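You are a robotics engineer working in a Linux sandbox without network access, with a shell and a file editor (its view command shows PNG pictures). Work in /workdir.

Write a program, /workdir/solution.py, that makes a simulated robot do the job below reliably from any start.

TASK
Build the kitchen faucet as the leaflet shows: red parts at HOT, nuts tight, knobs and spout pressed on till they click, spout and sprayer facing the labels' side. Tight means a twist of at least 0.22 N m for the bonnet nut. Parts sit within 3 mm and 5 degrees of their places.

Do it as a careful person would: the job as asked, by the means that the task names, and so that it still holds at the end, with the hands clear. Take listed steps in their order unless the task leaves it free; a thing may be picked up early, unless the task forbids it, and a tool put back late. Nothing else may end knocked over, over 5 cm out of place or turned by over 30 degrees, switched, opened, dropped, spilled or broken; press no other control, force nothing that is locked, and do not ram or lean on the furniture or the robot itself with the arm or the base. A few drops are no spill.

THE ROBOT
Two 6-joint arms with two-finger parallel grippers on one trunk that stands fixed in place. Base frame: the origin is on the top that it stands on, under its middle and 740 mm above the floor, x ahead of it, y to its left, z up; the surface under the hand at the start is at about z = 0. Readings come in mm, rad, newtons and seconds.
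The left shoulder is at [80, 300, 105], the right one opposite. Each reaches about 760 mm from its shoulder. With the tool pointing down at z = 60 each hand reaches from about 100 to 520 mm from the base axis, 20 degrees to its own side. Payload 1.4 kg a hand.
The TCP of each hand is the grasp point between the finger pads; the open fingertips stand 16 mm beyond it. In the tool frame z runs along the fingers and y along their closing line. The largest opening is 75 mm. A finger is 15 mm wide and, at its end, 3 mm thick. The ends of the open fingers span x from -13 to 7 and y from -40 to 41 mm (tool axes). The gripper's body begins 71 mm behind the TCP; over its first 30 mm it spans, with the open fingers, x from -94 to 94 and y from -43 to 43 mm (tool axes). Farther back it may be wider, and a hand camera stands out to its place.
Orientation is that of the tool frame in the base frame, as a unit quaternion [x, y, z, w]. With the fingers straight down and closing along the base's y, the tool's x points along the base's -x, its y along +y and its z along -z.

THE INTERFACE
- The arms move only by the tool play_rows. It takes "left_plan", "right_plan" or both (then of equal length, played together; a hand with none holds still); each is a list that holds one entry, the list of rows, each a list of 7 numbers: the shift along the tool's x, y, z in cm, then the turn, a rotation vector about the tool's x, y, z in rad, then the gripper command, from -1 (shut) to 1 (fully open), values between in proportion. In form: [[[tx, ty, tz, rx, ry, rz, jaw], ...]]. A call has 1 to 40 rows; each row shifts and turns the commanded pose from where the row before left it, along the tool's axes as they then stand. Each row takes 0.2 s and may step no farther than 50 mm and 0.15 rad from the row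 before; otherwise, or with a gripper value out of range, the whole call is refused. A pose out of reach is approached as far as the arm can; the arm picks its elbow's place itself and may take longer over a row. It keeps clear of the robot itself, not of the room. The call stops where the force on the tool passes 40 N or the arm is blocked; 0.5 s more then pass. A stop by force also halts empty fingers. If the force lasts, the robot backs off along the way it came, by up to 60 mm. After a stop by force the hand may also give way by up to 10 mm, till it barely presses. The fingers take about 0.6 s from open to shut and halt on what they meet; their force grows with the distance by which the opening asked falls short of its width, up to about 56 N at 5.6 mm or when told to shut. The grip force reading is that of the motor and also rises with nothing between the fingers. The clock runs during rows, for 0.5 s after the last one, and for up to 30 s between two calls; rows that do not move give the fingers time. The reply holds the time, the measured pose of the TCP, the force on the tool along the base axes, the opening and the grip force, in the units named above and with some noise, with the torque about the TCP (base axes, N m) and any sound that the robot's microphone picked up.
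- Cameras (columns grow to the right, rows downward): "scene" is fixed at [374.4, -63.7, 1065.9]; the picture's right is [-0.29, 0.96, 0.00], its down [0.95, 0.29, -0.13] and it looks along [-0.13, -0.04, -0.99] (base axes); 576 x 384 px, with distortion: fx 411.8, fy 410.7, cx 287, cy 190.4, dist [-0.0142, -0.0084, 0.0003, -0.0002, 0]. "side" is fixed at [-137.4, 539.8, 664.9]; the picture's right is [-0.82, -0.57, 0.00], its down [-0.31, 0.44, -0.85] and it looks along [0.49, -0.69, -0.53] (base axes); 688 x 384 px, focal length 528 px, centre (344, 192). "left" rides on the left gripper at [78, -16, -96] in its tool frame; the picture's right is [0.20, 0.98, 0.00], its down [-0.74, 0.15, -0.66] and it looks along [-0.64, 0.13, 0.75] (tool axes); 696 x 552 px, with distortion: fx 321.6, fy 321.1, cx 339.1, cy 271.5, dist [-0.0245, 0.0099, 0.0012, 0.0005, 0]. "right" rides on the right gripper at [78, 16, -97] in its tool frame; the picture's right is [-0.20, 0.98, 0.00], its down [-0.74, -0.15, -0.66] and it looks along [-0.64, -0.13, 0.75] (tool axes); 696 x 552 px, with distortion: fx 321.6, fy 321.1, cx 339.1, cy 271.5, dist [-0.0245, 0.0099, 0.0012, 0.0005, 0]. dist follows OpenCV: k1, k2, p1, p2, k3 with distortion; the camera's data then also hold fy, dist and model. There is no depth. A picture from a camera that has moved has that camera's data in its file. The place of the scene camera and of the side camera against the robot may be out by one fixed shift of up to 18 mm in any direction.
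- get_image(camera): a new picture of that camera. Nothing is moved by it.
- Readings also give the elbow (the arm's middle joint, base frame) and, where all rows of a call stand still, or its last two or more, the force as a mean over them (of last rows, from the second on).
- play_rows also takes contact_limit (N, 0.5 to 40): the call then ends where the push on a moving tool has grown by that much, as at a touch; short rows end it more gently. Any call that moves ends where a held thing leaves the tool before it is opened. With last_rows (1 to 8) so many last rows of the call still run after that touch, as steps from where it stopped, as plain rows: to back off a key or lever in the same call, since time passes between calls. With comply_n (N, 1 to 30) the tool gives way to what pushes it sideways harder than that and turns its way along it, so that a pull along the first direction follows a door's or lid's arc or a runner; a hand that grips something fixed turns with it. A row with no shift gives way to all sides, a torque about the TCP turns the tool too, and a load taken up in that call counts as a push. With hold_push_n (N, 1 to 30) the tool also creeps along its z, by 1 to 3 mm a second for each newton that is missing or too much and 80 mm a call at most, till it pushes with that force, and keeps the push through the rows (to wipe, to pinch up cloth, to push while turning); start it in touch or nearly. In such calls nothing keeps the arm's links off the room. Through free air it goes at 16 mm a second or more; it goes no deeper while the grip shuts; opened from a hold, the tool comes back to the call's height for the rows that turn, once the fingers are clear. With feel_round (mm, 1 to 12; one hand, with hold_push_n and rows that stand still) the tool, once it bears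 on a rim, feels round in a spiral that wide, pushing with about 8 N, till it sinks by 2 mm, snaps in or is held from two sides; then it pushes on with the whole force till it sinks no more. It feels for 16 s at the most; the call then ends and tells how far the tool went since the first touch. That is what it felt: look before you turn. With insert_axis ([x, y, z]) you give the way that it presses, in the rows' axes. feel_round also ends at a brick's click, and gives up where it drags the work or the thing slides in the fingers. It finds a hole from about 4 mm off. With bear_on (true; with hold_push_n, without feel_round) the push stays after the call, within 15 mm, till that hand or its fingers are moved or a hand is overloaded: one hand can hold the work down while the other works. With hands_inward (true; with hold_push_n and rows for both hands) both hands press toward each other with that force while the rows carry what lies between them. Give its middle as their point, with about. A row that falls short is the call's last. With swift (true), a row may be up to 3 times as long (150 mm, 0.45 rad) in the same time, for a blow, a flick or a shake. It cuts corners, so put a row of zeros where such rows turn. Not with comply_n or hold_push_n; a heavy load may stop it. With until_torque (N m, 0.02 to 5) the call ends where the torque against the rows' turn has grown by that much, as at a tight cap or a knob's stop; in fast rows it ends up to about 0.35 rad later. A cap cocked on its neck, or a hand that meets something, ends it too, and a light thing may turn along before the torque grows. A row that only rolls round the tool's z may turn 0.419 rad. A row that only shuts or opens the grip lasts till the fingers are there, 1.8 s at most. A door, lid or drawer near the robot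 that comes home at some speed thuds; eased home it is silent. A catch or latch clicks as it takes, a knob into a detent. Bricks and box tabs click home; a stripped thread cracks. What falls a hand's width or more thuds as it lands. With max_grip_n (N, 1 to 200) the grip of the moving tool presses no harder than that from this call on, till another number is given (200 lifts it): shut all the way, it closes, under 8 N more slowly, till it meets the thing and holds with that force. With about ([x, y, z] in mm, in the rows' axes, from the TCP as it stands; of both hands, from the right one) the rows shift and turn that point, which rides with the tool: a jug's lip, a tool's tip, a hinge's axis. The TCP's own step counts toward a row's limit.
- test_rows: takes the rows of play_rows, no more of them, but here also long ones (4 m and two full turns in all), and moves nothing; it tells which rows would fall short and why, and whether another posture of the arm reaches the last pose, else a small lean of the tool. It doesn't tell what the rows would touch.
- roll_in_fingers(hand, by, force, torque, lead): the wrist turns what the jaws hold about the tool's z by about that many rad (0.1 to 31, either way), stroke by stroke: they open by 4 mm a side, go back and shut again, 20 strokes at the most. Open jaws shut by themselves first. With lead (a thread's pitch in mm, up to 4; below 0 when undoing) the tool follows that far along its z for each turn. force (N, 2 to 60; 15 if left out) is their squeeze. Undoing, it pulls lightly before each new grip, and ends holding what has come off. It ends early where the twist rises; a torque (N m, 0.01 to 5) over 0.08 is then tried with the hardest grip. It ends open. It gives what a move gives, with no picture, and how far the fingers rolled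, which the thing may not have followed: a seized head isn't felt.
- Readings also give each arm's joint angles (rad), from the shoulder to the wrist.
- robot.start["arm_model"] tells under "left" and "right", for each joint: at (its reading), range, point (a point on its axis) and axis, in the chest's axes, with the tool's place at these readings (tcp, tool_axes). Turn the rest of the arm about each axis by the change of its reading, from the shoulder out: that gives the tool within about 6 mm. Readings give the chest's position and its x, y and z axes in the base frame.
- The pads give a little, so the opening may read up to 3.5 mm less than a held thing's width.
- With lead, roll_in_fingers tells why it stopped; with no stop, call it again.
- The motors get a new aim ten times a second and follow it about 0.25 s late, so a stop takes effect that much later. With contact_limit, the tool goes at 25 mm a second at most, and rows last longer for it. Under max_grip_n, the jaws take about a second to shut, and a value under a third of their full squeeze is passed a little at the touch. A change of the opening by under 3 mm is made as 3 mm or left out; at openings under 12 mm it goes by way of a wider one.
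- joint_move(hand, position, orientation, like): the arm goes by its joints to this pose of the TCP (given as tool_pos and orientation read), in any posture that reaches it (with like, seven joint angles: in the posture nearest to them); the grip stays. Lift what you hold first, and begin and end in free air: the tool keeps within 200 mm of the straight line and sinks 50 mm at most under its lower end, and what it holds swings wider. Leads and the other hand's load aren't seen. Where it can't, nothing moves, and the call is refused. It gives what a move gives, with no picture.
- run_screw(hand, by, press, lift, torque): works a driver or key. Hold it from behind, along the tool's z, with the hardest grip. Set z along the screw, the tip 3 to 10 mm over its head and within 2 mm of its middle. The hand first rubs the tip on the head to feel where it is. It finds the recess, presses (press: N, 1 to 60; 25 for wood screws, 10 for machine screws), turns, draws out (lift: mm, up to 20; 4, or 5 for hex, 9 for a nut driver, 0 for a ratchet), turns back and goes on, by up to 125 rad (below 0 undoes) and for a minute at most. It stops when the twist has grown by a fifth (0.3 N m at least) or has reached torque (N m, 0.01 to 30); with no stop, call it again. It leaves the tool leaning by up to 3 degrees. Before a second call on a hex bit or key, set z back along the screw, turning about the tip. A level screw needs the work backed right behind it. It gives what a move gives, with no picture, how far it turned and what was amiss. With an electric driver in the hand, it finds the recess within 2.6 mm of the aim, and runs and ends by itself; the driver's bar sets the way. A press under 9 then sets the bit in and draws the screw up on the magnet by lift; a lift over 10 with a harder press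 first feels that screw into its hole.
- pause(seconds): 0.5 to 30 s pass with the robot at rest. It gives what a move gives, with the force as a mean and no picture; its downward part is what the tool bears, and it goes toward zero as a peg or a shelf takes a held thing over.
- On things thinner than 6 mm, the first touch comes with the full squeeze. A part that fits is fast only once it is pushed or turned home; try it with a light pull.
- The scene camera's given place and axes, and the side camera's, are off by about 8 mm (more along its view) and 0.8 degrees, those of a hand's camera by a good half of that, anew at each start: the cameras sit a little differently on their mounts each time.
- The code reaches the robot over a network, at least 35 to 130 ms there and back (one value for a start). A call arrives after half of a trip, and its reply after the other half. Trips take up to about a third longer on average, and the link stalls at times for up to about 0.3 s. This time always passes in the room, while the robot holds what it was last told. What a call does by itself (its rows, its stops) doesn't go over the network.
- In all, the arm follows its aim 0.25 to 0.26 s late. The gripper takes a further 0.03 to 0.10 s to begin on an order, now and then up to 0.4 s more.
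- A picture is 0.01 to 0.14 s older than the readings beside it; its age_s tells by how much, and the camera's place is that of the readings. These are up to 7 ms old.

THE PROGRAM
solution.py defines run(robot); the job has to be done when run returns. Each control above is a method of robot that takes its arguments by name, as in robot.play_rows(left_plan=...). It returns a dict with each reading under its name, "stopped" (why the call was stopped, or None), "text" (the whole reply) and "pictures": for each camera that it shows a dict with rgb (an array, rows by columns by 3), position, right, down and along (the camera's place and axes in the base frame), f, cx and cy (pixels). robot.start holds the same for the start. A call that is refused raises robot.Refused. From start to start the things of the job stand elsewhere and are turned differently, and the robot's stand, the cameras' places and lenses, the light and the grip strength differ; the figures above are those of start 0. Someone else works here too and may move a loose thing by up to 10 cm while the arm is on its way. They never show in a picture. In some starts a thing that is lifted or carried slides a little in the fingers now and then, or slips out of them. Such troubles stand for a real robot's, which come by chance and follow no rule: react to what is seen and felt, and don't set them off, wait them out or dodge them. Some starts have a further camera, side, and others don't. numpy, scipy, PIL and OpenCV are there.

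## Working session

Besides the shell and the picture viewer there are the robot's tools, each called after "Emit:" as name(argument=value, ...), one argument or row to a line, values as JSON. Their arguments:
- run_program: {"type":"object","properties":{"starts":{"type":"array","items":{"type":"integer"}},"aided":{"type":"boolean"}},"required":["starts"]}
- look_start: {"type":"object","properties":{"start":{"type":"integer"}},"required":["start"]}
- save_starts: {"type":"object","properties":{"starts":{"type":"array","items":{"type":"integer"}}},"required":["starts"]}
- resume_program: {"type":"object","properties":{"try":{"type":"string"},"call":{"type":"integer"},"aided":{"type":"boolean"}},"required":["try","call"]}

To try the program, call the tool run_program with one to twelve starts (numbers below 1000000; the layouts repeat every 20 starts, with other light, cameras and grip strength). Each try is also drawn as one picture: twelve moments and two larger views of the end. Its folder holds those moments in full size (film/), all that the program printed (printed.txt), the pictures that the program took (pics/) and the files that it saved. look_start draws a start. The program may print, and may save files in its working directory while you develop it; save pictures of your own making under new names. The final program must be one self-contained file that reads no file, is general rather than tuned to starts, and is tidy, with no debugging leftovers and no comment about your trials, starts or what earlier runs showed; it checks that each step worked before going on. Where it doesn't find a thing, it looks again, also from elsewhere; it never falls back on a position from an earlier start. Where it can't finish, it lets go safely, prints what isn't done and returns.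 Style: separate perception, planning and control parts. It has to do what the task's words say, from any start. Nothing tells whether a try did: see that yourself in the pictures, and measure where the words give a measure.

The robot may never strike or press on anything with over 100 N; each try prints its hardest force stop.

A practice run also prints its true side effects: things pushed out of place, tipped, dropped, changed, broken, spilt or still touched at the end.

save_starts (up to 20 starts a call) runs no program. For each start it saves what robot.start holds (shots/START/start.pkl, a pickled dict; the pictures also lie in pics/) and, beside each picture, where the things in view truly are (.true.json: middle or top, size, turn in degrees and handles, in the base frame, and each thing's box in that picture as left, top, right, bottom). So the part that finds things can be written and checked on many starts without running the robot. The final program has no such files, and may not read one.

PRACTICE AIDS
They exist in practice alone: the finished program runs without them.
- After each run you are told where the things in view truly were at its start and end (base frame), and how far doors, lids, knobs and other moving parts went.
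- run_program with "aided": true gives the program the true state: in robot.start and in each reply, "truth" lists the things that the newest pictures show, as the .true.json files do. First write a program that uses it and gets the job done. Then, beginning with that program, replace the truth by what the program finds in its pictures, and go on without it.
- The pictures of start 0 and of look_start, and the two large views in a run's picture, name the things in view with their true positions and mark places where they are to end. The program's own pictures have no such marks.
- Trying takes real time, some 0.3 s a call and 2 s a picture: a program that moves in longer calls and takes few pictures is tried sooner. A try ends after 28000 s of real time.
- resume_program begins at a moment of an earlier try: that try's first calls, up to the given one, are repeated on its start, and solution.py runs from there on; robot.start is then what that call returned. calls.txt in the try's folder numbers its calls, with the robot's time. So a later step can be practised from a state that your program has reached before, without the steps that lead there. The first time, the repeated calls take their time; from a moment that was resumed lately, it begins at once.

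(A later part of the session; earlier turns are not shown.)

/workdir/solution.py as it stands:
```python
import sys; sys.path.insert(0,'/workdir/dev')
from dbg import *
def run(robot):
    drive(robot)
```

```bash
cd /workdir && cat src/34_world.py src/32_belief.py
```

```text
# ======================================================================================
# Perception: where the hands, the cameras and the things truly are
# ======================================================================================

def doubt(across, up, lean, yaw):
    """The spreads of a pose: sideways and upward in mm, lean and yaw in degrees."""
    return np.array([across, across, up, lean * DEG, lean * DEG, yaw * DEG])


def read_joints(reply, hand):
    """The joint readings, with the left arm's mirrored back, and refined by the finer reading of the tool's place."""
    joints = np.array(reply[hand + "_joint angles"], float)[[0, 1, 3, 4, 5, 6]]
    if hand == "left":
        joints = joints * [-1, 1, 1, 1, -1, -1] + [0, 0, 0, 0, np.pi, 0]
    places = tool_pose(hand, joints + np.vstack([np.zeros(6), 1e-4 * np.eye(6)]))[:, :3, 3]
    slopes = (places[1:] - places[0]) / 1e-4
    return joints + slopes @ np.linalg.solve(slopes.T @ slopes + 1e4 * np.eye(3), reply[hand + "_tool_pos"] - places[0])


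class Posture:
    """One or many sets of an arm's joint readings."""

    def __init__(self, hand, joints):
        self.hand, self.joints, self.levers = hand, joints, levers(hand, joints)


class Thing:
    """A rigid thing. Its anchor is its pose on its parent: the base (None), a hand, or another thing."""
    SIZE_DOUBT = 0.001

    def __init__(self, name, shape, symmetry=2 * np.pi):
        self.name, self.shape, self.symmetry, self.parent, self.anchor = name, shape, symmetry, None, None
        self.spots = {colour: scattered(shape.skin(3.0, colour), 150) for colour in shape.colours if colour != "chrome"}
        self.points = scattered(shape.skin(3.0), int(min(40 + shape.radius, 200)))


Fit = namedtuple("Fit", "support likeness share")


class World:
    """The best knowledge of every pose, with the errors of the arms' readings and of the cameras' places."""
    OFFSETS, SAG = np.array([0.6, 0.7, 1.1, 1.8, 1.5, 3.0]) * DEG, np.array([0, 1, 1, 1, 1, 0]) * 0.5 * DEG
    PLAY = np.array([0.14, 0.06, 0.06, 0.09, 0.1, 0.1]) * DEG
    TINT_BINS = np.arange(0.04, 0.3, 0.01), np.arange(0.14, 0.38, 0.01)

    def __init__(self, start):
        self.belief, self.things, self.clutter = Belief(), [], None
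        self.postures, self.gaps, self.looked_from, self.stated, self.table_tints = {}, {}, {}, {}, {}
        self.read(start)
        for hand in HANDS:
            self.belief.restart((hand, "joints"), np.r_[self.OFFSETS, self.SAG / 2 + 1e-6], np.r_[np.zeros(6), self.SAG])
            self.belief.restart((hand, "base"), doubt(15, 8, 0.35, 0.01), [0, 0, 0, 0, -0.75 * DEG, 0])
            self.belief.restart((hand, "play"), self.PLAY)
            self.belief.restart((hand, "camera"), doubt(5, 5, 0.35, 0.35))
            self.stated[hand] = inverse(tool_pose(hand, self.joints(hand))) @ stated_pose(start["pictures"][hand])
            self.looked_from[hand], self.table_tints[hand] = self.postures[hand], 0
        for hand in HANDS:
            self.belief.learn(lambda x: self.frame(hand, x)[:3, 3], start[hand + "_tool_pos"], 2.0)

    def read(self, reply):
        for hand in HANDS:
            self.postures[hand], self.gaps[hand] = Posture(hand, read_joints(reply, hand)), reply[hand + "_finger_gap"]

    def joints(self, hand):
        return self.postures[hand].joints

    def group(self, key, unknowns=None):
        return (self.belief.mean if unknowns is None else unknowns)[self.belief.slots[key]]

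    def play_kept(self, posture):
        """The share of each joint's play, as last seen, that still holds in this posture."""
        moved = posture.joints - self.looked_from[posture.hand].joints
        return np.exp(-(moved / 0.005) ** 2 - np.linalg.norm(moved, axis=-1, keepdims=True) / 0.4)

    def joint_errors(self, posture, unknowns=None):
        errors, play = self.group((posture.hand, "joints"), unknowns), self.group((posture.hand, "play"), unknowns)
        return errors[:6] + errors[6:] * posture.levers + self.play_kept(posture) * play

    def footing(self, hand, unknowns=None):
        """How the whole arm is displaced from where its readings have it."""
        return nudged(pose(SHOULDER[hand]), self.group((hand, "base"), unknowns)) @ pose(-SHOULDER[hand])

    def tool(self, posture, unknowns=None):
        """The tool's true pose at one or many sets of readings."""
        joints = posture.joints + self.joint_errors(posture, unknowns)
        return self.footing(posture.hand, unknowns) @ tool_pose(posture.hand, joints)

    def readings_for(self, hand, tool):
        """The joint readings at one or many true poses of the tool."""
        joints = joints_for(hand, inverse(self.footing(hand)) @ tool)
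        return joints - self.joint_errors(Posture(hand, joints - self.joint_errors(Posture(hand, joints))))

    def frame(self, of, unknowns=None):
        """The true pose of a hand's tool or of a thing."""
        if of in HANDS:
            return self.tool(self.postures[of], unknowns)
        return np.eye(4) if of is None else self.frame(of.parent, unknowns) @ self.seat(of, unknowns)

    def seat(self, thing, unknowns=None):
        """The thing's pose on its parent. In a hand it turns about the fingers, elsewhere about its own origin."""
        change = self.group(thing, unknowns)
        return nudge(change) @ thing.anchor if thing.parent in HANDS else nudged(thing.anchor, change)

    def mount(self, hand, unknowns=None):
        return nudged(CAMERA_MOUNT[hand], self.group((hand, "camera"), unknowns))

    def camera(self, posture, unknowns=None):
        return self.tool(posture, unknowns) @ self.mount(posture.hand, unknowns)

    def keys(self, of):
        if of in HANDS:
            return [(of, "base"), (of, "joints"), (of, "play")]
        return [of] + self.keys(of.parent) if of else []

    def put(self, thing, frame, spread, parent=None):
        """Starts afresh with a thing at a pose on a parent."""
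        thing.parent, thing.anchor = parent, frame
        self.belief.restart(thing, spread)
        self.belief.restart((thing, "size"), [thing.SIZE_DOUBT])
        if thing not in self.things:
            self.things.append(thing)

    def state(self):
        return self.belief.mean.copy(), self.belief.covariance.copy(), dict(self.looked_from)

    def restore(self, state):
        self.belief.mean, self.belief.covariance = (np.pad(part, (0, len(self.belief.mean) - len(part))) for part in state[:2])
        self.looked_from = dict(state[2])

    def forget(self, thing):
        self.things = [other for other in self.things if thing not in self.keys(other)]

    def held_by(self, hand):
        return next((thing for thing in self.things if thing.parent == hand), None)

    def view(self, hand, picture):
        """Makes a view of a new picture, with the robot's own gripper masked and its colours sorted."""
        self.postures[hand] = Posture(hand, joints_for(hand, stated_pose(picture) @ inverse(self.stated[hand])))
        view = View(picture, self.postures[hand], self.camera(self.postures[hand]))
        for piece in gripper_pieces(hand, self.gaps[hand]):
            view.cover(view.clear, carry(self.frame(hand), piece), 3)
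        for other in HANDS:
            centres, radii = link_balls(other, self.joints(other))
            if other != hand:
                centres, radii = arm_balls(other, self.joints(other), self.frame(other), self.gaps[other])
            for centre, radius in zip(centres[radii > 10], radii[radii > 10]):
                view.cover(view.clear, centre + (radius + 10) * BALL, 1)
        tint = tints(view.rgb)
        view.colours = colour_maps(tint - self.table_tint(view, tint).astype(np.float32), ramp(view.rgb.max(2), 235, 250))
        return view

    def table_tint(self, view, tint):
        """The commonest wood-like tint on the table, over all of this camera's pictures."""
        local = carry(inverse(view.camera), lattice([np.arange(40.0, 560, 8), np.arange(-600.0, 400, 8), [0.0]]))
        pixels = view.pixels(local[local[:, 2] > 50])
        found = sample(tint, pixels[view.shows(pixels)])
        counts = np.histogram2d(found[:, 0], found[:, 1], self.TINT_BINS)[0]
        self.table_tints[view.posture.hand] += ndimage.gaussian_filter(counts, 1.5)
        peak = np.unravel_index(self.table_tints[view.posture.hand].argmax(), counts.shape)
        hue = np.array([bins[k] + 0.005 for bins, k in zip(self.TINT_BINS, peak)])
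        wood = found[np.linalg.norm(found[:, :2] - hue, axis=1) < 0.05]
        return np.r_[hue, np.median(wood[:, 2]) if len(wood) > 40 else np.median(tint[..., 2]) + 0.2]

    def unexplained(self, view):
        """A mask of the view's pixels that show neither the robot nor a known thing."""
        mask = view.clear.copy()
        for shape, frame in [(STAND, np.eye(4))] + [(thing.shape, self.frame(thing)) for thing in self.things]:
            for piece in shape.pieces:
                view.cover(mask, carry(frame, piece), 2)
        return mask

    def attend(self, view):
        """Turns to a view: the joints' play there is only partly what it was in the view before."""
        hand = view.posture.hand
        if self.looked_from[hand] is not view.posture:
            kept = self.play_kept(view.posture)
            self.belief.loosen((hand, "play"), self.PLAY * np.sqrt(1.02 - kept ** 2), kept)
            self.belief.loosen((hand, "joints"), np.r_[self.OFFSETS, self.SAG] * 0.01)
            self.looked_from[hand] = view.posture

    def visible(self, view, thing, points, unknowns):
        """Which of the thing's points nothing else hides."""
        camera = self.camera(view.posture, unknowns)
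        places = carry(self.frame(thing, unknowns), points)
        local = carry(inverse(camera), places)
        keep = (local[:, 2] > 20) & view.shows(view.pixels(local))
        for other in self.things:
            if other is not thing and keep.any():
                inward = inverse(self.frame(other, unknowns))
                keep[keep] = ~other.shape.hides(carry(inward, places[keep]), carry(inward, camera[:3, 3]), 0.8)
        return keep

    def sight(self, view, thing):
        """The share of a thing that a view should show."""
        return self.visible(view, thing, thing.points[:30], self.belief.mean).mean()

    def outline(self, view, thing, unknowns):
        """The edges that a thing should show. It may look a little larger or smaller than it is, as if nearer or farther."""
        def to_camera(x):
            frame = inverse(self.camera(view.posture, x)) @ self.frame(thing, x)
            return pose(self.group((thing, "size"), x) * carry(frame, thing.shape.middle)) @ frame

        hand, eye = view.posture.hand, inverse(to_camera(unknowns))[:3, 3]
        spacing = max(1.2, 3 * np.linalg.norm(eye - thing.shape.middle) / view.focal[0])
        points, directions = thing.shape.edges(eye, spacing)
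        keep = self.visible(view, thing, points, unknowns)
        if keep.sum() < 12:
            return None
        keys = {(hand, "camera"), (thing, "size")} | set(self.keys(hand)) ^ set(self.keys(thing))
        return Outline(view, points[keep], directions[keep], to_camera, unknowns, self.belief.columns(keys), keep.mean())

    def spots(self, view, thing, unknowns):
        """Points of each colour that show on the thing."""
        eye, found = carry(inverse(self.frame(thing, unknowns)), self.camera(view.posture, unknowns)[:3, 3]), {}
        for colour, points in thing.spots.items():
            points = points[thing.shape.distance(points + 3 * unit(eye - points)) > 1.2]
            points = points[~thing.shape.hides(points, eye)]
            points = points[self.visible(view, thing, points, unknowns)]
            if len(points) > 3:
                found[colour] = points[::-(-len(points) // 40)]
        return found

    def best_fit(self, outline, spots, tries):
        """Searches the outline's range of doubt and fits it at the likeliest places; gives the best unknowns."""
        fits = [self.belief.fit([outline], (4, 2.5), guess)[0] for guess in self.belief.guesses(outline, spots, tries)]
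        return max(fits, key=lambda x: outline.support(x) + 0.5 * outline.likeness(x, spots))

    def measure(self, view, thing, least=0.45, tries=3):
        """Fits a thing to a view, and learns from that if at least so much of its outline is there."""
        self.attend(view)
        outline = self.outline(view, thing, self.belief.mean)
        if outline is None:
            return Fit(0.0, 0.0, 0.0)
        spots = self.spots(view, thing, self.belief.mean)
        unknowns = self.best_fit(outline, spots, tries)
        outline = self.outline(view, thing, unknowns) or outline
        unknowns, covariance = self.belief.fit([outline], (3, 2), unknowns)
        fit = Fit(outline.support(unknowns), outline.likeness(unknowns, spots), outline.share)
        if fit.support >= least:
            self.belief.mean, self.belief.covariance = unknowns, covariance
        return fit

    def follow(self, view, thing, spreads):
        """Measures a thing with more and more doubt added, and keeps the best fit. Tells whether that is a fair one."""
        before, best, state = self.state(), 0.0, None
        for number, spread in enumerate(spreads):
            if number < 2 or best < 0.6:
                self.restore(before)
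                self.belief.loosen(thing, spread)
                support = self.measure(view, thing, 0.0, 4).support - 0.05 * number
                if support > best:
                    best, state = support, self.state()
        self.restore(state if best > 0.4 else before)
        return best > 0.4

    def better_yaw(self, view, thing):
        """Tries all yaws of a thing whose yaw shows only in small features. Tells whether another one was taken."""
        anchor, yaws, merits = thing.anchor, np.arange(0, thing.symmetry, 6 * DEG), []
        for yaw in yaws:
            thing.anchor = anchor @ spin(z=yaw)
            outline = self.outline(view, thing, self.belief.mean)
            merits.append(outline.boldness(self.belief.mean) if outline else 0.0)
        better = max(merits) > merits[0] + 3
        thing.anchor = anchor @ spin(z=yaws[np.argmax(merits)]) if better else anchor
        self.last_merits = merits  # DEV
        return better

    def measure_mount(self, hand, pictures):
        """Finds the camera's place on the tool from the open fingers; a mean of pictures blurs their background."""
        blend = dict(pictures[0], rgb=np.mean([picture["rgb"] for picture in pictures], 0))
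        outline = Outline(View(blend, None, np.eye(4)), *finger_edges(hand, FULL_GAP),
                          lambda x: inverse(self.mount(hand, x)), self.belief.mean,
                          self.belief.columns([(hand, "camera")]))
        self.belief.mean, self.belief.covariance = self.belief.fit([outline], (2, 2), self.best_fit(outline, {}, 6))
        return outline.support(self.belief.mean)


class Outline:
    """The edges that a thing shows in a view, and how they move with a filter's unknowns."""

    def __init__(self, view, points, directions, to_camera, unknowns, columns, share=1.0):
        self.view, self.points, self.directions, self.to_camera, self.share = view, points, directions, to_camera, share
        self.gains, frame = np.zeros((6, len(unknowns))), to_camera(unknowns)
        for column in columns:
            step = 1e-4 * (np.arange(len(unknowns)) == column)
            self.gains[:, column] = difference(to_camera(unknowns + step), frame) / 1e-4

    def place(self, unknowns, points=None):
        """The points' pixels, and how these move with a nudge of the thing in the camera's frame."""
        frame = self.to_camera(unknowns)
        local = carry(frame, self.points if points is None else points)
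        depth = np.maximum(local[:, 2], 5.0)[:, None, None]
        slopes = np.concatenate([np.broadcast_to(np.eye(2), (len(local), 2, 2)), -local[:, :2, None] / depth], 2)
        slopes = slopes * self.view.focal[:, None] / depth
        return self.view.pixels(local), np.concatenate([slopes, np.cross((local - frame[:3, 3])[:, None], slopes)], 2)

    def normals(self, unknowns):
        frame = self.to_camera(unknowns)
        return self.view.normals(carry(frame, self.points), self.directions @ frame[:3, :3].T)

    def match(self, unknowns, window):
        """For each point: how far its edge lies off, how a nudge changes that, and how far to trust it."""
        (pixels, slopes), normals = self.place(unknowns), self.normals(unknowns)
        offsets, contrast = self.view.edges(pixels, normals, window)
        trust = contrast ** 2 / (contrast ** 2 + 0.04 ** 2) * self.view.shows(pixels)
        return offsets, np.einsum("ni,nij->nj", normals, slopes), trust

    def likeness(self, unknowns, spots):
        """How well the picture's colours agree with the thing's coloured spots."""
        shares = [self.view.likeness(colour, self.place(unknowns, points)[0], 1).mean() for colour, points in spots.items()]
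        return np.exp(np.mean(np.log(np.add(shares, 0.01)))) if shares else 0.8

    def boldness(self, unknowns):
        """The contrast across all of the outline, less what plain ground would give."""
        return np.sum(self.view.contrast(self.place(unknowns)[0], self.normals(unknowns), 1.3) - 0.33)

    def support(self, unknowns):
        """The share of the points that have an edge right where they show; long straight runs count less."""
        offsets, _, trust = self.match(unknowns, 2)
        shown, normals = self.view.shows(self.place(unknowns)[0]), self.normals(unknowns)
        weights = shown / (0.2 + np.mean(np.exp(25 * ((normals @ normals[::3].T) ** 2 - 1)), 1))
        return weights @ (trust * (np.abs(offsets) < 0.9)) / max(weights.sum(), 25)


class Belief:
    """A Kalman filter over named groups of unknowns."""
    PIXEL_NOISE = 1.5

    def __init__(self):
        self.slots, self.mean, self.covariance = {}, np.zeros(0), np.zeros((0, 0))

    def restart(self, key, spread, mean=0.0):
        if key not in self.slots:
            self.slots[key] = slice(len(self.mean), len(self.mean) + len(spread))
            self.mean, self.covariance = np.pad(self.mean, (0, len(spread))), np.pad(self.covariance, (0, len(spread)))
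        self.loosen(key, spread, keep=0.0)
        self.mean[self.slots[key]] = mean

    def loosen(self, key, spread, keep=1.0):
        """Keeps a share of a group's values and adds doubt to them."""
        slot, keep = self.slots[key], np.broadcast_to(keep, np.shape(spread))
        self.mean[slot] *= keep
        self.covariance[slot] *= keep[:, None]
        self.covariance[:, slot] *= keep
        self.covariance[slot, slot] += np.diag(np.square(spread))

    def columns(self, keys):
        return [k for key in keys for k in range(len(self.mean))[self.slots[key]]]

    def learn(self, predict, observed, noise):
        """Takes in that a function of the unknowns was observed to have these values."""
        expected = predict(self.mean)
        slopes = np.array([predict(self.mean + step) - expected for step in 1e-4 * np.eye(len(self.mean))]).T / 1e-4
        cross = self.covariance @ slopes.T
        gain = cross @ np.linalg.inv(slopes @ cross + np.diag(np.broadcast_to(noise, expected.shape) ** 2))
        self.mean, self.covariance = self.mean + gain @ (observed - expected), self.covariance - gain @ cross.T

    def fit(self, outlines, windows, start=None):
        """The mean and covariance that the outlines' edges lead to; nothing is changed yet."""
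        gains = np.vstack([outline.gains for outline in outlines])
        cross = self.covariance @ gains.T
        spread, unknowns = gains @ cross, self.mean if start is None else start
        for window in windows:
            matches = [outline.match(unknowns, window) for outline in outlines]
            offsets, trust = (np.concatenate([match[k] for match in matches]) for k in (0, 2))
            slopes = block_diag(*[match[1] for match in matches])
            wanted = offsets + slopes @ gains @ (unknowns - self.mean)
            for scale in np.maximum(window * np.array([0.6, 0.4, 0.3, 0.2, 0.2]), 0.5):
                misses = wanted - slopes @ (gains @ (unknowns - self.mean))
                weighted = slopes.T * trust / (1 + (misses / scale) ** 2) ** 2 / self.PIXEL_NOISE ** 2
                told = weighted @ slopes
                share = np.linalg.inv(np.eye(len(told)) + told @ spread)
                unknowns = self.mean + cross @ share @ weighted @ wanted
        covariance = self.covariance - cross @ share @ told @ cross.T
        return unknowns, (covariance + covariance.T) / 2

    def guesses(self, outline, spots, count):
        """Searches the range of doubt, coarse to fine, for where the outline and its coloured spots fit best."""
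        cross = self.covariance @ outline.gains.T
        sizes, axes = np.linalg.eigh(outline.gains @ cross)
        sizes = np.maximum(sizes, 1e-12)
        few = np.linspace(0, len(outline.points) - 1, min(len(outline.points), 120)).astype(int)
        pixels, slopes = (a[few] for a in outline.place(self.mean))
        normals, root = outline.normals(self.mean)[few], axes * np.sqrt(sizes)
        _, reach, modes = np.linalg.svd(slopes.reshape(-1, 6) @ root / np.sqrt(len(few)), full_matrices=False)
        nudges = root @ modes.T
        spots = {colour: outline.place(self.mean, points) for colour, points in spots.items()}

        def merits(cells, step):
            total = outline.view.contrast(pixels + np.einsum("nij,cj->cni", slopes @ nudges, cells), normals, step).mean(1)
            for colour, (places, moves) in spots.items():
                places = places + np.einsum("nij,cj->cni", moves @ nudges, cells)
                total += outline.view.likeness(colour, places, step).mean(1) / len(spots)
            return total - 0.004 * np.sum(cells ** 2, 1)

        step = 1.5
        while np.prod(2 * np.floor(3.2 * reach / step) + 1) > 6000:
            step *= 1.25
        cells = lattice([np.arange(-n, n + 1) for n in np.floor(3.2 * reach / step)]) * step / reach
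        cells = cells[np.linalg.norm(cells, axis=1) < 4]
        while True:
            cells = spread_out(cells, merits(cells, step), step / reach, 3 * count)
            if step < 2:
                break
            step /= 2
            around = lattice([(-1, 0, 1) if 2.5 * r > step else (0,) for r in reach]) * step / reach
            cells = (cells[:, None] + around[np.count_nonzero(around, axis=1) <= 3]).reshape(-1, 6)
        return [self.mean + cross @ (axes / sizes) @ axes.T @ nudges @ cell for cell in cells[:count]]


def spread_out(cells, merits, apart, count):
    """The best cells, none of them a close neighbour of a better one."""
    chosen, merits = [], merits.copy()
    while len(chosen) < count and np.isfinite(merits.max()):
        chosen.append(cells[merits.argmax()])
        merits[np.all(np.abs(cells - chosen[-1]) < np.multiply(1.01, apart), 1)] = -np.inf
    return np.array(chosen)
```

```bash
cd /workdir && cat src/36_find.py dev/dbg.py
```

```text
# ======================================================================================
# Perception: finding things on the table
# ======================================================================================

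@functools.cache
def probes_of(shape, rest):
    """For a shape that lies in a given way: points of each colour seen from above, of the air and table beside it."""
    rest, skin = rest.frame, carry(rest.frame, shape.skin(4.0))
    spacing, low, high = np.clip(shape.radius / 30, 1.0, 3.0), skin.min(0), skin.max(0)
    axes = [np.arange(a - 1, b + 1, spacing) for a, b in zip(low, high)]
    grid = lattice(axes).reshape(-1, len(axes[2]), 3)
    depths = np.array([shape.distance(carry(inverse(rest), grid), 1.0, colour) for colour in shape.colours])
    tops = np.max((depths < 0) * np.arange(1, len(axes[2]) + 1), 2)
    on_top = (tops == tops.max(0)) & (tops > 0)
    probes = {}
    for colour, depth, columns in zip(shape.colours, depths, on_top):
        if columns.sum() > 0.1 * on_top.sum():
            deep = grid[columns][depth[columns] < 0.6 * max(depth[columns].min(), -5)]
            probes[colour] = scattered(deep[::1 + len(deep) // 2000], 20)
    ground = lattice([np.arange(a - 12, b + 12, 3.0) for a, b in zip(low[:2], high[:2])] + [[0.0]])
    room, nearest = cKDTree(skin[:, :2]).query(ground[:, :2])
    beside = (room > 6) & (room < 10)
    air = scattered(np.c_[ground[beside, :2], skin[nearest[beside], 2]], 24)
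    return {**probes, "not " + shape.colours[on_top.sum(1).argmax()]: air, "table": scattered(ground[beside], 24)}


class TopMap:
    """The colours of some views, laid onto level planes over the table. Known things are left out."""
    CELL, CORNER, COUNTS, BORDER = 4.0, np.array([-40.0, -740.0]), (200, 330), 64
    PLACES = (lattice([np.arange(n) for n in COUNTS]) * CELL + CORNER).reshape(*COUNTS, 2)

    def __init__(self, world, views):
        self.views, self.pixels, self.layers = views, {}, {}
        for view in views:
            view.camera = world.camera(view.posture)
        self.masks = [world.unexplained(view) for view in views]

    def samples(self, colour, height):
        """For each view the likeness to a colour at a plane's cells, and which of them it shows."""
        if height not in self.pixels:
            places = np.dstack([self.PLACES, np.full(self.COUNTS, height)]).astype(np.float32)
            self.pixels[height] = [view.project(places).astype(np.float32) for view in self.views]
        return [(sample(view.colours[colour], pixels), sample(mask, pixels) > 0)
                for view, mask, pixels in zip(self.views, self.masks, self.pixels[height])]

    def layer(self, colour, height):
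        key = colour, 12.0 * round(height / 12)
        if key not in self.layers:
            total, count = 0.03, 0.2
            for likeness, shown in self.samples(colour.split()[-1], key[1]):
                total, count = total + shown * (1 - likeness if " " in colour else likeness), count + shown
            self.layers[key] = np.pad((total / count).astype(np.float32), self.BORDER)
        return self.layers[key]

    def agreement(self, probes, rotation):
        """For each cell, how well the colours fit a thing that stands there with this rotation."""
        total = np.zeros(self.COUNTS, np.float32)
        for colour, points in probes.items():
            points, share = points @ rotation.T, np.zeros(self.COUNTS, np.float32)
            for (i, j), height in zip(np.round(points[:, :2] / self.CELL).astype(int) + self.BORDER, points[:, 2]):
                share += self.layer(colour, height)[i:i + self.COUNTS[0], j:j + self.COUNTS[1]]
            total += np.log(share / len(points) + (0.3 if colour == "table" else 0.03))
        return np.exp(total / len(probes))

    def candidates(self, thing, rest, allowed, count):
        """The likeliest poses of a thing that lies on the table in a given way."""
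        probes = probes_of(thing.shape, rest)
        reach = max(np.linalg.norm(points[:, :2], axis=1).max() for points in probes.values())
        period = thing.symmetry if tilt(rest.frame) < 0.1 else 2 * np.pi
        yaws = np.arange(0, period, np.clip(10 / reach, 4 * DEG, 30 * DEG)) if period else [0.0]
        merits = np.array([self.agreement(probes, turn((0, 0, yaw))) for yaw in yaws]) * allowed
        best, found = merits.max(0), []
        for _ in range(count):
            cell = np.unravel_index(best.argmax(), best.shape)
            frame = shift(*self.PLACES[cell]) @ spin(z=yaws[merits[(slice(None), *cell)].argmax()]) @ rest.frame
            found.append(frame)
            best[np.linalg.norm(self.PLACES - self.PLACES[cell], axis=2) < max(24, 0.3 * reach)] = 0
        return found


class Clutter:
    """Whatever else is in the way: the space that views show, but never as bare table or as a known thing."""
    LAYER = 12.0
    HEIGHTS = np.arange(LAYER / 2, 330, LAYER)

    def __init__(self, top, world):
        filled = []
        for height in self.HEIGHTS:
            likeness, shown = (np.array(part) for part in zip(*top.samples("bare", height)))
            filled.append(np.any(shown & (likeness < 0.3), 0) & ~np.any(shown & (likeness > 0.7), 0))
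        filled = ndimage.grey_closing(ndimage.grey_opening(np.dstack(filled), (3, 3, 1)), (5, 5, 1))
        cells = np.argwhere(filled)
        places = np.c_[TopMap.PLACES[cells[:, 0], cells[:, 1]], self.HEIGHTS[cells[:, 2]]]
        for shape, frame in [(STAND, np.eye(4))] + [(thing.shape, world.frame(thing)) for thing in world.things]:
            filled[tuple(cells[shape.distance(carry(inverse(frame), places), 10) < 10].T)] = False
        filled[..., 2:] = np.logical_and.accumulate(filled[..., 2:], 2)
        inside = ndimage.distance_transform_edt(ndimage.binary_fill_holes(filled[..., 2]), TopMap.CELL)
        likely = filled & (self.HEIGHTS < 70 + 1.4 * np.maximum(inside[..., None] - 45, 0))
        self.fields = [ndimage.distance_transform_edt(~part, (TopMap.CELL, TopMap.CELL, self.LAYER)).astype(np.float32)
                       for part in (filled, likely)]

    def distances(self, points):
        """The distances from all that may be filled, and from what likely is: wide things alone are taken as tall."""
        index = (points - np.r_[TopMap.CORNER, self.HEIGHTS[0]]) / [TopMap.CELL, TopMap.CELL, self.LAYER]
        return [ndimage.map_coordinates(field, np.moveaxis(index, -1, 0), order=1, mode="nearest") - TopMap.CELL / 2
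                for field in self.fields]


class Trial:
    """A guess at a thing's pose, and what has come of fitting it to views."""

    def __init__(self, world, thing, frame, spread, parent, views):
        self.world, self.thing, self.frame, self.fits = world, thing, frame, []
        world.put(thing, frame, spread, parent)
        middle = carry(world.frame(thing), thing.shape.middle)
        worth = [world.sight(view, thing) ** 2 / np.linalg.norm(view.camera[:3, 3] - middle) for view in views]
        self.views = [views[k] for k in np.argsort(worth)[::-1] if worth[k] > 0]
        self.state = world.state()

    def adopt(self):
        self.thing.anchor = self.frame
        self.world.restore(self.state)

    def advance(self):
        if len(self.fits) < len(self.views):
            self.adopt()
            self.fits.append(self.world.measure(self.views[len(self.fits)], self.thing, 0.4, 2))
            self.state = self.world.state()

    def merit(self):
        """Edges count in all views; colours in the best one, since glare washes them out."""
        support, likeness, share = np.reshape(self.fits, (-1, 3)).T
        return (share ** 2 @ support + 0.04) / (share @ share + 0.2) * np.sqrt(np.max(likeness * ramp(share, 0, 0.5), initial=0))


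def locate(world, thing, frames, spread, views, least, parent=None):
    """Puts a thing at whichever pose fits the views best, dropping the worse ones view by view. Gives its merit."""
    before = world.state()
    trials = [Trial(world, thing, frame, spread, parent, views) for frame in frames]
    for keep in (len(trials), len(trials) // 4 + 5, 3, 2):
        trials = trials[:keep]
        for trial in trials:
            trial.advance()
        trials.sort(key=Trial.merit, reverse=True)
    if trials and trials[0].merit() >= least:
        trials[0].adopt()
        return trials[0].merit()
    world.restore(before)
    world.forget(thing)
    return 0.0


class Finder:
    """Finds the kit's things in the views of a survey."""
    LEAST = 0.33

    def __init__(self, world, kit):
        self.world, self.kit = world, kit
        reach = np.min([np.linalg.norm(TopMap.PLACES - SHOULDER[hand][:2], axis=2) for hand in HANDS], 0)
        self.allowed = (reach < 680) & (TopMap.PLACES[..., 0] > -10)

    def holes(self):
        """The poses of a thing that stands in a free hole of the holder."""
        if self.kit.holder not in self.world.things:
            return []
        taken = [self.world.frame(thing)[:2, 3] for thing in self.world.things if thing is not self.kit.holder]
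        frames = [self.world.frame(self.kit.holder) @ shift(y=y, z=HOLDER_FLOOR) for y in (-HOLDER_HOLE, HOLDER_HOLE)]
        return [frame for frame in frames if all(np.linalg.norm(frame[:2, 3] - place) > 25 for place in taken)]

    def find_body(self, views):
        """Until the body has been seen, the two arms' views don't agree: each arm tries by itself."""
        world, body, before, found = self.world, self.kit.body, self.world.state(), []
        for hand in HANDS:
            own = [view for view in views if view.posture.hand == hand]
            frames = TopMap(world, own).candidates(body, UPRIGHT, self.allowed, 3)
            frames += [frame @ shift(y=2 * BODY.middle[1]) @ spin(z=np.pi) for frame in frames]
            if merit := locate(world, body, frames, doubt(15, 0.05, 0.05, 4), own, self.LEAST):
                found.append((merit, world.frame(body)))
            world.restore(before)
            world.forget(body)
        if found:
            world.put(body, max(found, key=lambda pair: pair[0])[1], doubt(8, 0.05, 0.05, 2))

    def calibrate(self, views):
        """Fits the body in one arm's views, beginning with each of the best, and keeps what suits them all most."""
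        world, body, before, results = self.world, self.kit.body, self.world.state(), []
        views = sorted((view for view in views if world.sight(view, body) > 0.3), key=lambda view: -world.sight(view, body))
        for first in range(min(len(views), 3)):
            world.restore(before)
            fits = [world.measure(view, body, 0.52, 6) for view in views[first:] + views[:first]]
            results.append((sum(fit.support * fit.share for fit in fits), world.state()))
        world.restore(max(results, key=lambda pair: pair[0], default=(0, before))[1])

    def find(self, thing, views, last=()):
        """Looks for a thing where its colours show, where it may stand in the holder, and where it last was."""
        kit, spread = self.kit, doubt(6, 0.05, 0.05, 5)
        count = 0 if thing is kit.spout else 14 if thing in (kit.plate, kit.ring) else 5
        frames = TopMap(self.world, views).candidates(thing, UPRIGHT, self.allowed, count)
        if thing in (kit.spout, kit.sprayer):
            frames = [frame @ spin(z=yaw) for frame in frames + self.holes() for yaw in YAWS[::6]]
            spread = doubt(4, 1, 1.2, 8) if thing is kit.spout else doubt(5, 0.5, 0.05, 25)
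        elif thing in kit.cartridges:
            spread = doubt(6, 0.05, 0.05, 30)
        return locate(self.world, thing, frames + list(last), spread, views, self.LEAST if count else 0.7 * self.LEAST)

    def take_stock(self, views):
        """Finds the body, once, and anew all that lies loose; then maps what else is in the way."""
        world, kit = self.world, self.kit
        order = [*kit.knobs, *kit.nuts, kit.holder, kit.spout, kit.plate, *kit.cartridges, kit.sprayer, kit.ring]
        last = {thing: [world.frame(thing)] for thing in order if thing in world.things and thing.parent is None}
        for thing in last:
            world.forget(thing)
        if kit.body not in world.things:
            self.find_body(views)
        for hand in HANDS if kit.body in world.things else ():
            self.calibrate([view for view in views if view.posture.hand == hand])
        for thing in order:
            if thing not in world.things:
                self.find(thing, views, last.get(thing, ()))
        if all(nut in world.things and nut.parent is None for nut in kit.nuts):
            seats = sorted((nut.seat for nut in kit.nuts), key=lambda seat: seat[1, 3])
            for nut, seat in zip(sorted(kit.nuts, key=lambda nut: world.frame(nut)[1, 3]), seats):
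                nut.seat = seat
        world.clutter = Clutter(TopMap(world, views), world)
"""dev instrumentation of lib"""
from hx import *
import traceback
LOG=open('log.txt','w');CUR={}
def log(*a): print(f"[{CUR['R'].n} {CUR['R'].last['clock']:.0f}s]",*a,file=LOG,flush=True)
def f1(v): return '['+' '.join('%.1f'%x for x in v)+']'
def pitch_of(T): return round(np.arccos(-T[2,2])/DEG)
class Rec2(Rec):
    def __getattr__(s,name):
        if name.startswith('__') or name=='r': raise AttributeError(name)
        def f(**k):
            r=getattr(s.r,name)(**k);s.n+=1
            if r.get('truth'): s.truth=r['truth']
            if name!='get_image':
                s.last=r;e=extra(r)
                if e: log('  >>',' | '.join(e)[:260])
            return r
        return f
def wrap_(cls,name,after=None,before=None):
    o=getattr(cls,name)
    def f(s,*a,**k):
        b=before(s,*a,**k) if before else None
        r=o(s,*a,**k)
        if after: after(s,r,b,*a,**k)
        return r
    setattr(cls,name,f)
FITS=[]
def m_before(W,v,t,*a,**k): return inverse(W.frame(v.posture.hand))@W.frame(t)
def m_after(W,r,b,v,t,*a,**k):
    F=inverse(W.frame(v.posture.hand))@W.frame(t);d=difference(F,b);FITS.append((t,f'{t.name} {r.support:.2f}/{r.share:.1f} {np.linalg.norm(d[:3]):.1f}mm {np.linalg.norm(d[3:])/DEG:.1f}d'))
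wrap_(World,'measure',m_after,m_before)
_watch=Handler.watch
def watch(s,arm,focus=None):
    FITS.clear();look=arm.look;got=[]
    arm.look=lambda:(got.append(look()),got[0])[1]
    try: return _watch(s,arm,focus)
    finally:
        del arm.look
        log('   see',arm.hand[0],'; '.join(x for _,x in FITS))
        if got: overlay(s.world,got[0],[t for t in dict.fromkeys(t for t,_ in FITS) if t in s.world.things],'o%04d.jpg'%CUR['R'].n)
Handler.watch=watch
def stock(s,r,b,views):
    log('stock',' | '.join(f'{t.name} {f1(s.world.frame(t)[:2,3])} {heading(s.world.frame(t))/DEG:.0f}' for t in s.world.things if t.parent is None))
    miss=[t.name for t in [s.kit.body,s.kit.holder]+s.kit.parts if t not in s.world.things]
    if miss: log('MISSING',miss)
wrap_(Finder,'take_stock',stock)
MER=[]
wrap_(Finder,'find',lambda s,r,b,t,*a:log('  find',t.name,round(r,2)) if r<.5 else None)
def reached(s,r,b,part,plan,place=None):
    arm,c=r;T=(place() if place else s.world.frame(part))@part.approaches[c.grip];log(' reached',part.name,arm.hand,'cost %.1f'%c.cost,'pitch',pitch_of(T),'head %.0f'%(wrap(heading(T)+np.pi)/DEG),'goal',c.goal,'miss',f1(difference(arm.pose(),T)[:3]))
wrap_(Handler,'reach',reached)
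wrap_(Handler,'close_on',lambda s,r,b,arm,part,*a:log('  gap',arm.gap(),arm.reply[arm.hand+'_finger_force']))
def felt(a,r,b,T,*x,**k):
    d=difference(a.pose(),T);log('  felt',f1(d[:3]),f1(d[3:]/DEG),'F',a.reply[a.hand+'_force'])
wrap_(Arm,'feel_to',felt)
def settled(a,r,b,T,*x):
    if CUR['R'].n>b: d=difference(a.pose(),T);log('  settled x%d'%(CUR['R'].n-b),f1(d[:3]),f1(d[3:]/DEG))
wrap_(Arm,'settle',settled,lambda *a:CUR['R'].n)
wrap_(Arm,'bear_down',lambda a,r,b,p:log('  bear %.0f'%p,'moved',f1(difference(a.pose(),b)[:3]),f1(difference(a.pose(),b)[3:]/DEG),'F',a.reply[a.hand+'_force'],'T',a.reply[a.hand+'_wrist_torque']),lambda a,p:a.pose())
_lg=Handler.let_go
def let_go(s,arm,part,*a):
    _lg(s,arm,part,*a)
    if part.parent: log(' left',part.name,f1(np.array(s.offset(part))/[1,1,DEG,DEG]))
Handler.let_go=let_go
def _print(*a): log('!!',*a);SAID.append(' '.join(map(str,a))[:110])
SAID=[];lib.print=_print
def routed(s,r,b,goal,gap):
    who=[];q=s.world.joints(s.hand);names=['stand']+[t.name for t in s.world.things if t.parent not in HANDS]+['table','other arm','own arm','maybe','clutter']
    for node,room in r:
        if room<5:
            k,p,l=s.rooms(np.linspace(q,node,14),gap,s.world.held_by(s.hand));m=np.vstack([k,p*0+40,l+15])[:,1:-1];i=np.unravel_index(m.argmin(),m.shape);who.append('%s@%d'%(names[i[0]],i[1]))
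        q=node
    log('  route' if not who else '  tight',s.hand[0],[round(float(x[1])) for x in r],*who)
wrap_(Space,'route',routed)
wrap_(Space,'way_out',lambda s,r,b,*a:log('  way_out',f1(r)) if r.any() else None)
wrap_(Placing,'entered',lambda s,r,b:log('  entered' if r else '  RIM',s.part.name,f1(b),'->',f1(s.offset())),lambda s:s.offset())
def truth_of(name):
    return [t for t in (CUR['R'].truth or []) if t['name']==name]
def yawed(W,r,b,v,t):
    m=np.array(W.last_merits);tr=truth_of(t.name)
    log('   yaw',t.name,'was %.0f now %.0f'%(b/DEG,heading(W.frame(t))/DEG),'true',[round(x['yaw']+90) for x in tr],' '.join('%.0f'%x for x in (m-np.median(m))[::1 if len(m)<40 else 2]))
wrap_(World,'better_yaw',yawed,lambda W,v,t:heading(W.frame(t)))
def traced(a,r,b,T,push=0,**k):
    if 'until_torque' in k: log('  stroke',len(T),'rows ->',r,'turned %.1f'%(difference(a.pose(),b)[5]/DEG),'F',a.reply[a.hand+'_force'],'T',a.reply[a.hand+'_wrist_torque'],'gap',a.gap())
wrap_(Arm,'trace',traced,lambda a,*x,**k:a.pose())
LAG=open('lag.pkl','wb')
def played(a,r,b,poses,**k):
    h=a.hand;pickle.dump(dict(n=CUR['R'].n,hand=h,q0=b[0],c0=b[1],q=a.world.joints(h).copy(),c=joints_for(h,a.command),way=joints_for(h,np.array(poses)),trim=a.trim.copy(),borne=a.borne,k=k,ok=r,F=a.reply[h+'_force'],T=a.reply[h+'_wrist_torque'],by=sys._getframe(2).f_code.co_name,held=getattr(a.world.held_by(h),'name',None)),LAG);LAG.flush()
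import sys
wrap_(Arm,'play',played,lambda a,*x,**k:(a.world.joints(a.hand).copy(),joints_for(a.hand,a.command)))
def checkpoint(B,i):
    R=CUR['R']
    for a in B.arms.values(): a.robot=None
    pickle.dump((R.n,i,B),open(f'ck{i:02d}.pkl','wb'))
    for a in B.arms.values(): a.robot=R
def drive(robot,ck=None,stop=99):
    i0=0
    if ck:
        n,i0,B=pickle.load(open(ck,'rb'));R=CUR['R']=Rec2(robot,n)
        for a in B.arms.values(): a.robot=R
    else: R=CUR['R']=Rec2(robot);B=Builder(R)
    try:
        ok=True
        for i,(step,part) in list(enumerate(B.steps()))[i0:stop]:
            checkpoint(B,i);log('STEP',i,step.__name__,part.name);ok=B.attempt(step,part)
            if not ok: break
        B.clear_away();print('DONE' if ok else f'FAILED at {i}','surveys',B.surveys,'|',' | '.join(SAID)[:700])
    except Exception as e:
        log(traceback.format_exc()[-1500:]);print('CRASH',repr(e),' | '.join(SAID)[:500])
    return B
```

```bash
cd /workdir && cat src/10_geometry.py src/30_view.py; cat lg; cat build.py; ls runs | tail -12
```

```text
# ======================================================================================
# Geometry
# ======================================================================================

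DEG = np.pi / 180
UP = np.array([0.0, 0.0, 1.0])


def pose(position=(0, 0, 0), rotation=None):
    out = np.eye(4)
    out[:3, 3] = position
    if rotation is not None:
        out[:3, :3] = rotation
    return out


def turn(vector):
    return cv2.Rodrigues(np.asarray(vector, float))[0]


def turn_vector(rotation):
    return Rotation.from_matrix(rotation).as_rotvec()


def shift(x=0.0, y=0.0, z=0.0):
    return pose((x, y, z))


def spin(x=0.0, y=0.0, z=0.0):
    return pose(rotation=turn((x, y, z)))


def nudge(vector):
    """The pose of a shift (three numbers) and a turn (three more)."""
    return pose(vector[:3], turn(vector[3:6]))


def nudged(frame, vector):
    """The frame shifted and turned about its own origin, along its parent's axes."""
    return pose(frame[:3, 3] + vector[:3], turn(vector[3:6]) @ frame[:3, :3])


def difference(a, b):
    """The vector v for which nudged(b, v) is a."""
    return np.r_[a[:3, 3] - b[:3, 3], turn_vector(a[:3, :3] @ b[:3, :3].T)]


def inverse(frame):
    return pose(-frame[:3, :3].T @ frame[:3, 3], frame[:3, :3].T)


def carry(frame, points):
    """The points moved by a frame, or by each of many frames."""
    return points @ np.swapaxes(frame[..., :3, :3], -1, -2) + (frame[:3, 3] if frame.ndim == 2 else frame[..., None, :3, 3])


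def unit(vectors):
    return vectors / np.maximum(np.linalg.norm(vectors, axis=-1, keepdims=True), 1e-9)


def wrap(angle, period=2 * np.pi):
    return (angle + period / 2) % period - period / 2


def heading(frame):
    return np.arctan2(frame[1, 0], frame[0, 0])


def tilt(frame):
    return np.arccos(np.clip(frame[2, 2], -1, 1))


def along(a, b, spacing):
    """Evenly spaced points between a and b, with their direction."""
    a, b = np.asarray(a, float), np.asarray(b, float)
    count = max(1, round(np.linalg.norm(b - a) / spacing))
    share = (np.arange(count)[:, None] + 0.5) / count
    return a + share * (b - a), np.tile(unit(b - a), (count, 1))


def lattice(axes):
    return np.stack(np.meshgrid(*axes, indexing="ij"), -1).reshape(-1, len(axes))


def scattered(points, count):
    """Some of the points, as far apart as they can be."""
    chosen, nearest = [0], np.full(len(points), np.inf)
    while len(chosen) < min(count, len(points)):
        nearest = np.minimum(nearest, np.linalg.norm(points - points[chosen[-1]], axis=1))
        chosen.append(nearest.argmax())
    return points[chosen]


def sample(image, pixels):
    """Bilinear lookup at an array of (column, row) places."""
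    flat = np.asarray(pixels, np.float32).reshape(-1, 2)
    count = len(flat)
    grid = np.resize(flat, (max(1, -(-count // 512)), 512, 2))
    values = cv2.remap(image, grid, None, cv2.INTER_LINEAR, borderMode=cv2.BORDER_REPLICATE)
    return values.reshape((-1,) + image.shape[2:])[:count].reshape(pixels.shape[:-1] + image.shape[2:])


# ======================================================================================
# Perception: pictures and the fitting of outlines
# ======================================================================================

CONTRAST = np.array([[0.33, 0.34, 0.33], [1.1, -1.1, 0.0], [0.45, 0.45, -0.9]], np.float32)


def stated_pose(picture):
    u, _, v = np.linalg.svd(np.array([picture["right"], picture["down"], picture["along"]], float).T)
    return pose(picture["position"], u @ v)


def ramp(values, start, end):
    return np.clip((values - start) / (end - start), 0, 1)


def tints(rgb):
    """For each pixel the logarithms of red over green, of green over blue, and of green."""
    red, green, blue = np.moveaxis(np.log(cv2.GaussianBlur(rgb, (0, 0), 0.7) + 8), -1, 0)
    return np.stack([red - green, green - blue, green], -1)


def colour_maps(tint, glare):
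    """How much each pixel looks like each of the kit's colours, from its tint relative to the table's."""
    u, v, light = np.moveaxis(tint, -1, 0)
    red, blue = ramp(u - np.maximum(v, 0), 0.2, 0.45), ramp(-u - v, 0.4, 0.65)
    brass, grey = ramp(v - u + np.clip(u, 0, 0.2), 0.18, 0.38), ramp(-u - v, 0.1, 0.22) * (1 - blue)
    table = ramp(np.hypot(u, v), 0.1, 0.05) * ramp(light, -1.5, -1.1)
    table = np.maximum(table, 0.5 * glare * (1 - brass) * (1 - red) * (1 - blue))
    unrest = np.sqrt(np.abs(cv2.GaussianBlur(light ** 2, (0, 0), 2) - cv2.GaussianBlur(light, (0, 0), 2) ** 2))
    return {"red": red, "blue": blue, "brass": brass, "white": grey * ramp(light, -0.9, -0.4),
            "chrome": np.maximum(grey, 0.7 * ramp(unrest, 0.1, 0.25) * (1 - brass)),
            "black": ramp(-u - v, 0.1, 0.22) * ramp(light, -0.3, -0.7),
            "wood": ramp(np.hypot(u - 0.14, v - 0.14), 0.14, 0.07),
            "stone": ramp(u - v, 0.03, 0.09) * (1 - red) * (1 - blue) * (1 - grey),
            "table": table, "bare": cv2.erode(table, np.ones((3, 3)))}


class View:
    """One picture, with the arm's posture and the pose of its camera."""

    def __init__(self, picture, posture, camera):
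        self.posture, self.camera = posture, camera
        self.rgb = cv2.GaussianBlur(picture["rgb"].astype(np.float32), (0, 0), 0.6)
        self.size = np.array(self.rgb.shape[1::-1])
        self.clear = np.pad(np.ones(self.size[::-1] - 8, np.uint8), 4)
        self.colours, self.blurred = {}, {}
        self.focal = np.array([picture["f"], picture.get("fy", picture["f"])], float)
        self.centre = np.array([picture["cx"], picture["cy"]], float)
        self.distortion = np.array(picture.get("dist", np.zeros(5)), float)

    def pixels(self, local):
        """Where points given in the camera's frame show in the picture."""
        xy = np.clip(local[..., :2] / np.maximum(local[..., 2:], 5.0), -2, 2)
        x, y = xy[..., 0], xy[..., 1]
        k1, k2, p1, p2, _ = self.distortion
        r2 = x * x + y * y
        gain = 1 + r2 * (k1 + k2 * r2)
        bent = np.stack([x * gain + 2 * p1 * x * y + p2 * (r2 + 2 * x * x),
                         y * gain + 2 * p2 * x * y + p1 * (r2 + 2 * y * y)], -1)
        return bent * self.focal + self.centre

    def project(self, points):
        return self.pixels(carry(inverse(self.camera), points))

    def cover(self, mask, corners, margin):
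        """Clears in a mask what lies behind the convex body with these corners."""
        local = carry(inverse(self.camera), corners)
        local = local[local[:, 2] > 5]
        if len(local) > 2:
            hull = cv2.convexHull(np.round(self.pixels(local)).astype(np.int32))
            cv2.fillConvexPoly(mask, hull, 0)
            cv2.polylines(mask, [hull], True, 0, 2 * margin)

    def shows(self, pixels):
        return sample(self.clear, pixels) > 0

    def likeness(self, colour, pixels, blur):
        key = colour, max(1, round(blur / 2))
        if key not in self.blurred:
            self.blurred[key] = cv2.GaussianBlur(self.colours[colour], (0, 0), key[1])
        return np.where(self.shows(pixels), sample(self.blurred[key], pixels), 0.3)

    def normals(self, local, directions):
        step = unit(self.pixels(local + 0.2 * directions) - self.pixels(local))
        return np.stack([-step[..., 1], step[..., 0]], -1)

    def edges(self, pixels, normals, window):
        """For each pixel the likeliest edge along its normal: the offset to it and its contrast."""
        steps = np.arange(-window - 1.5, window + 1.51, 0.5)
        sideways = normals[:, None, None, ::-1] * [1, -1] * np.array([-1.0, 0.0, 1.0])[:, None]
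        places = pixels[:, None, None] + steps[:, None, None] * normals[:, None, None] + sideways
        profile = sample(self.rgb, places).mean(2) @ CONTRAST.T
        slope = np.linalg.norm(profile[:, 2:] - profile[:, :-2], axis=2)
        level = profile[:, :, 0].mean(1, keepdims=True) + 15
        left, middle, right = slope[:, :-2], slope[:, 1:-1], slope[:, 2:]
        peak = (middle > left) & (middle >= right)
        merit = peak * np.sqrt(middle) * np.exp(-0.5 * (steps[2:-2] / window) ** 2 * 2)
        at = np.arange(len(pixels)), merit.argmax(1)
        bend = np.minimum(left[at] - 2 * middle[at] + right[at], -1e-6)
        offset = steps[2:-2][at[1]] + 0.25 * np.clip((left[at] - right[at]) / bend, -1, 1)
        return offset, peak[at] * middle[at] / level[:, 0]

    def contrast(self, pixels, normals, reach):
        """How strongly the picture changes across each pixel's normal, from 0 to 1."""
        a = sample(self.rgb, pixels + reach * normals) @ CONTRAST.T
        b = sample(self.rgb, pixels - reach * normals) @ CONTRAST.T
        change = np.linalg.norm(a - b, axis=-1) / (0.5 * (a[..., 0] + b[..., 0]) + 15)
        return np.where(self.shows(pixels), change / (change + 0.15), 0.25)
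#!/usr/bin/env python3
import sys,re,glob
d=glob.glob('/workdir/runs/'+sys.argv[1])[0];a,b=int(sys.argv[2]),int(sys.argv[3]);fl=' '.join(sys.argv[4:])
for l in open(d+'/log.txt'):
    m=re.match(r'\[(\d+) (\d+)s\]\s*(.*)',l)
    if not m or not a<=int(m[1])<=b: continue
    t=m[3]
    if 'e' in fl and not re.match(r'!!|STEP|MISS|find|RIM|tight|way_out|>>.*(limit|left the|heard|short|block)',t): continue
    if re.match('route|settled|bear 0|yaw|stock',t) and not any(k in fl and t.startswith(w) for k,w in dict(r='route',t='settled',b='bear',y='yaw',k='stock').items()): continue
    if t.startswith('see'):
        if 's' not in fl: continue
        t=re.sub(r'(\w+ )?(\w{3})\w* ([\d.]+)/[\d.]+ ([\d.]+)mm ([\d.]+)d',lambda m:f'{m[2]} {m[3][1:]} {m[4]}/{m[5]}',t)
    t=t.replace('the force on the tool changed by as much as was asked; the commanded pose now lies on the row\'s line, as far along as the tool got','touch').replace('; the commanded pose is now the measured one','').replace('stopped in ','').replace(' hand)',')')
    print(m[1],t[:(400 if 'w' in fl else 170)])
import glob,sys
src=''.join(open(f).read() for f in sorted(glob.glob('/workdir/src/*.py'))).rstrip()+'\n'
open('/workdir/dev/lib.py','w').write(src)
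if len(sys.argv)>1 and sys.argv[1]=='final': open('/workdir/solution.py','w').write(src)
026_start0
026_start5
027_start5
028_start0
028_start1
028_start2
028_start3
029_start2
030_start1
030_start2
030_start3
030_start4
```

```bash
cd /workdir && ./lg 030_start4 0 2000 e | cut -c1-200 | tail -60
```

```text
0 STEP 0 seat deck plate
66 STEP 1 seat red cartridge
92 STEP 2 seat blue cartridge
106 way_out [-20.0 0.0 0.0]
125 STEP 3 seat bonnet nut
156 STEP 4 tighten bonnet nut
206 STEP 5 seat bonnet nut
242 STEP 6 tighten bonnet nut
291 STEP 7 seat red knob
306 !! seat red knob: the fingers met something at the red knob
374 STEP 8 press red knob
386 >> heard: snap
391 STEP 9 seat blue knob
403 !! seat blue knob: the blue knob can't be set down as it is held
423 !! seat blue knob: the blue knob can't be set down as it is held
445 !! seat blue knob: the blue knob can't be set down as it is held
465 !! seat blue knob: the blue knob can't be set down as it is held
485 !! seat blue knob: the blue knob can't be set down as it is held
505 !! seat blue knob: the blue knob can't be set down as it is held
```

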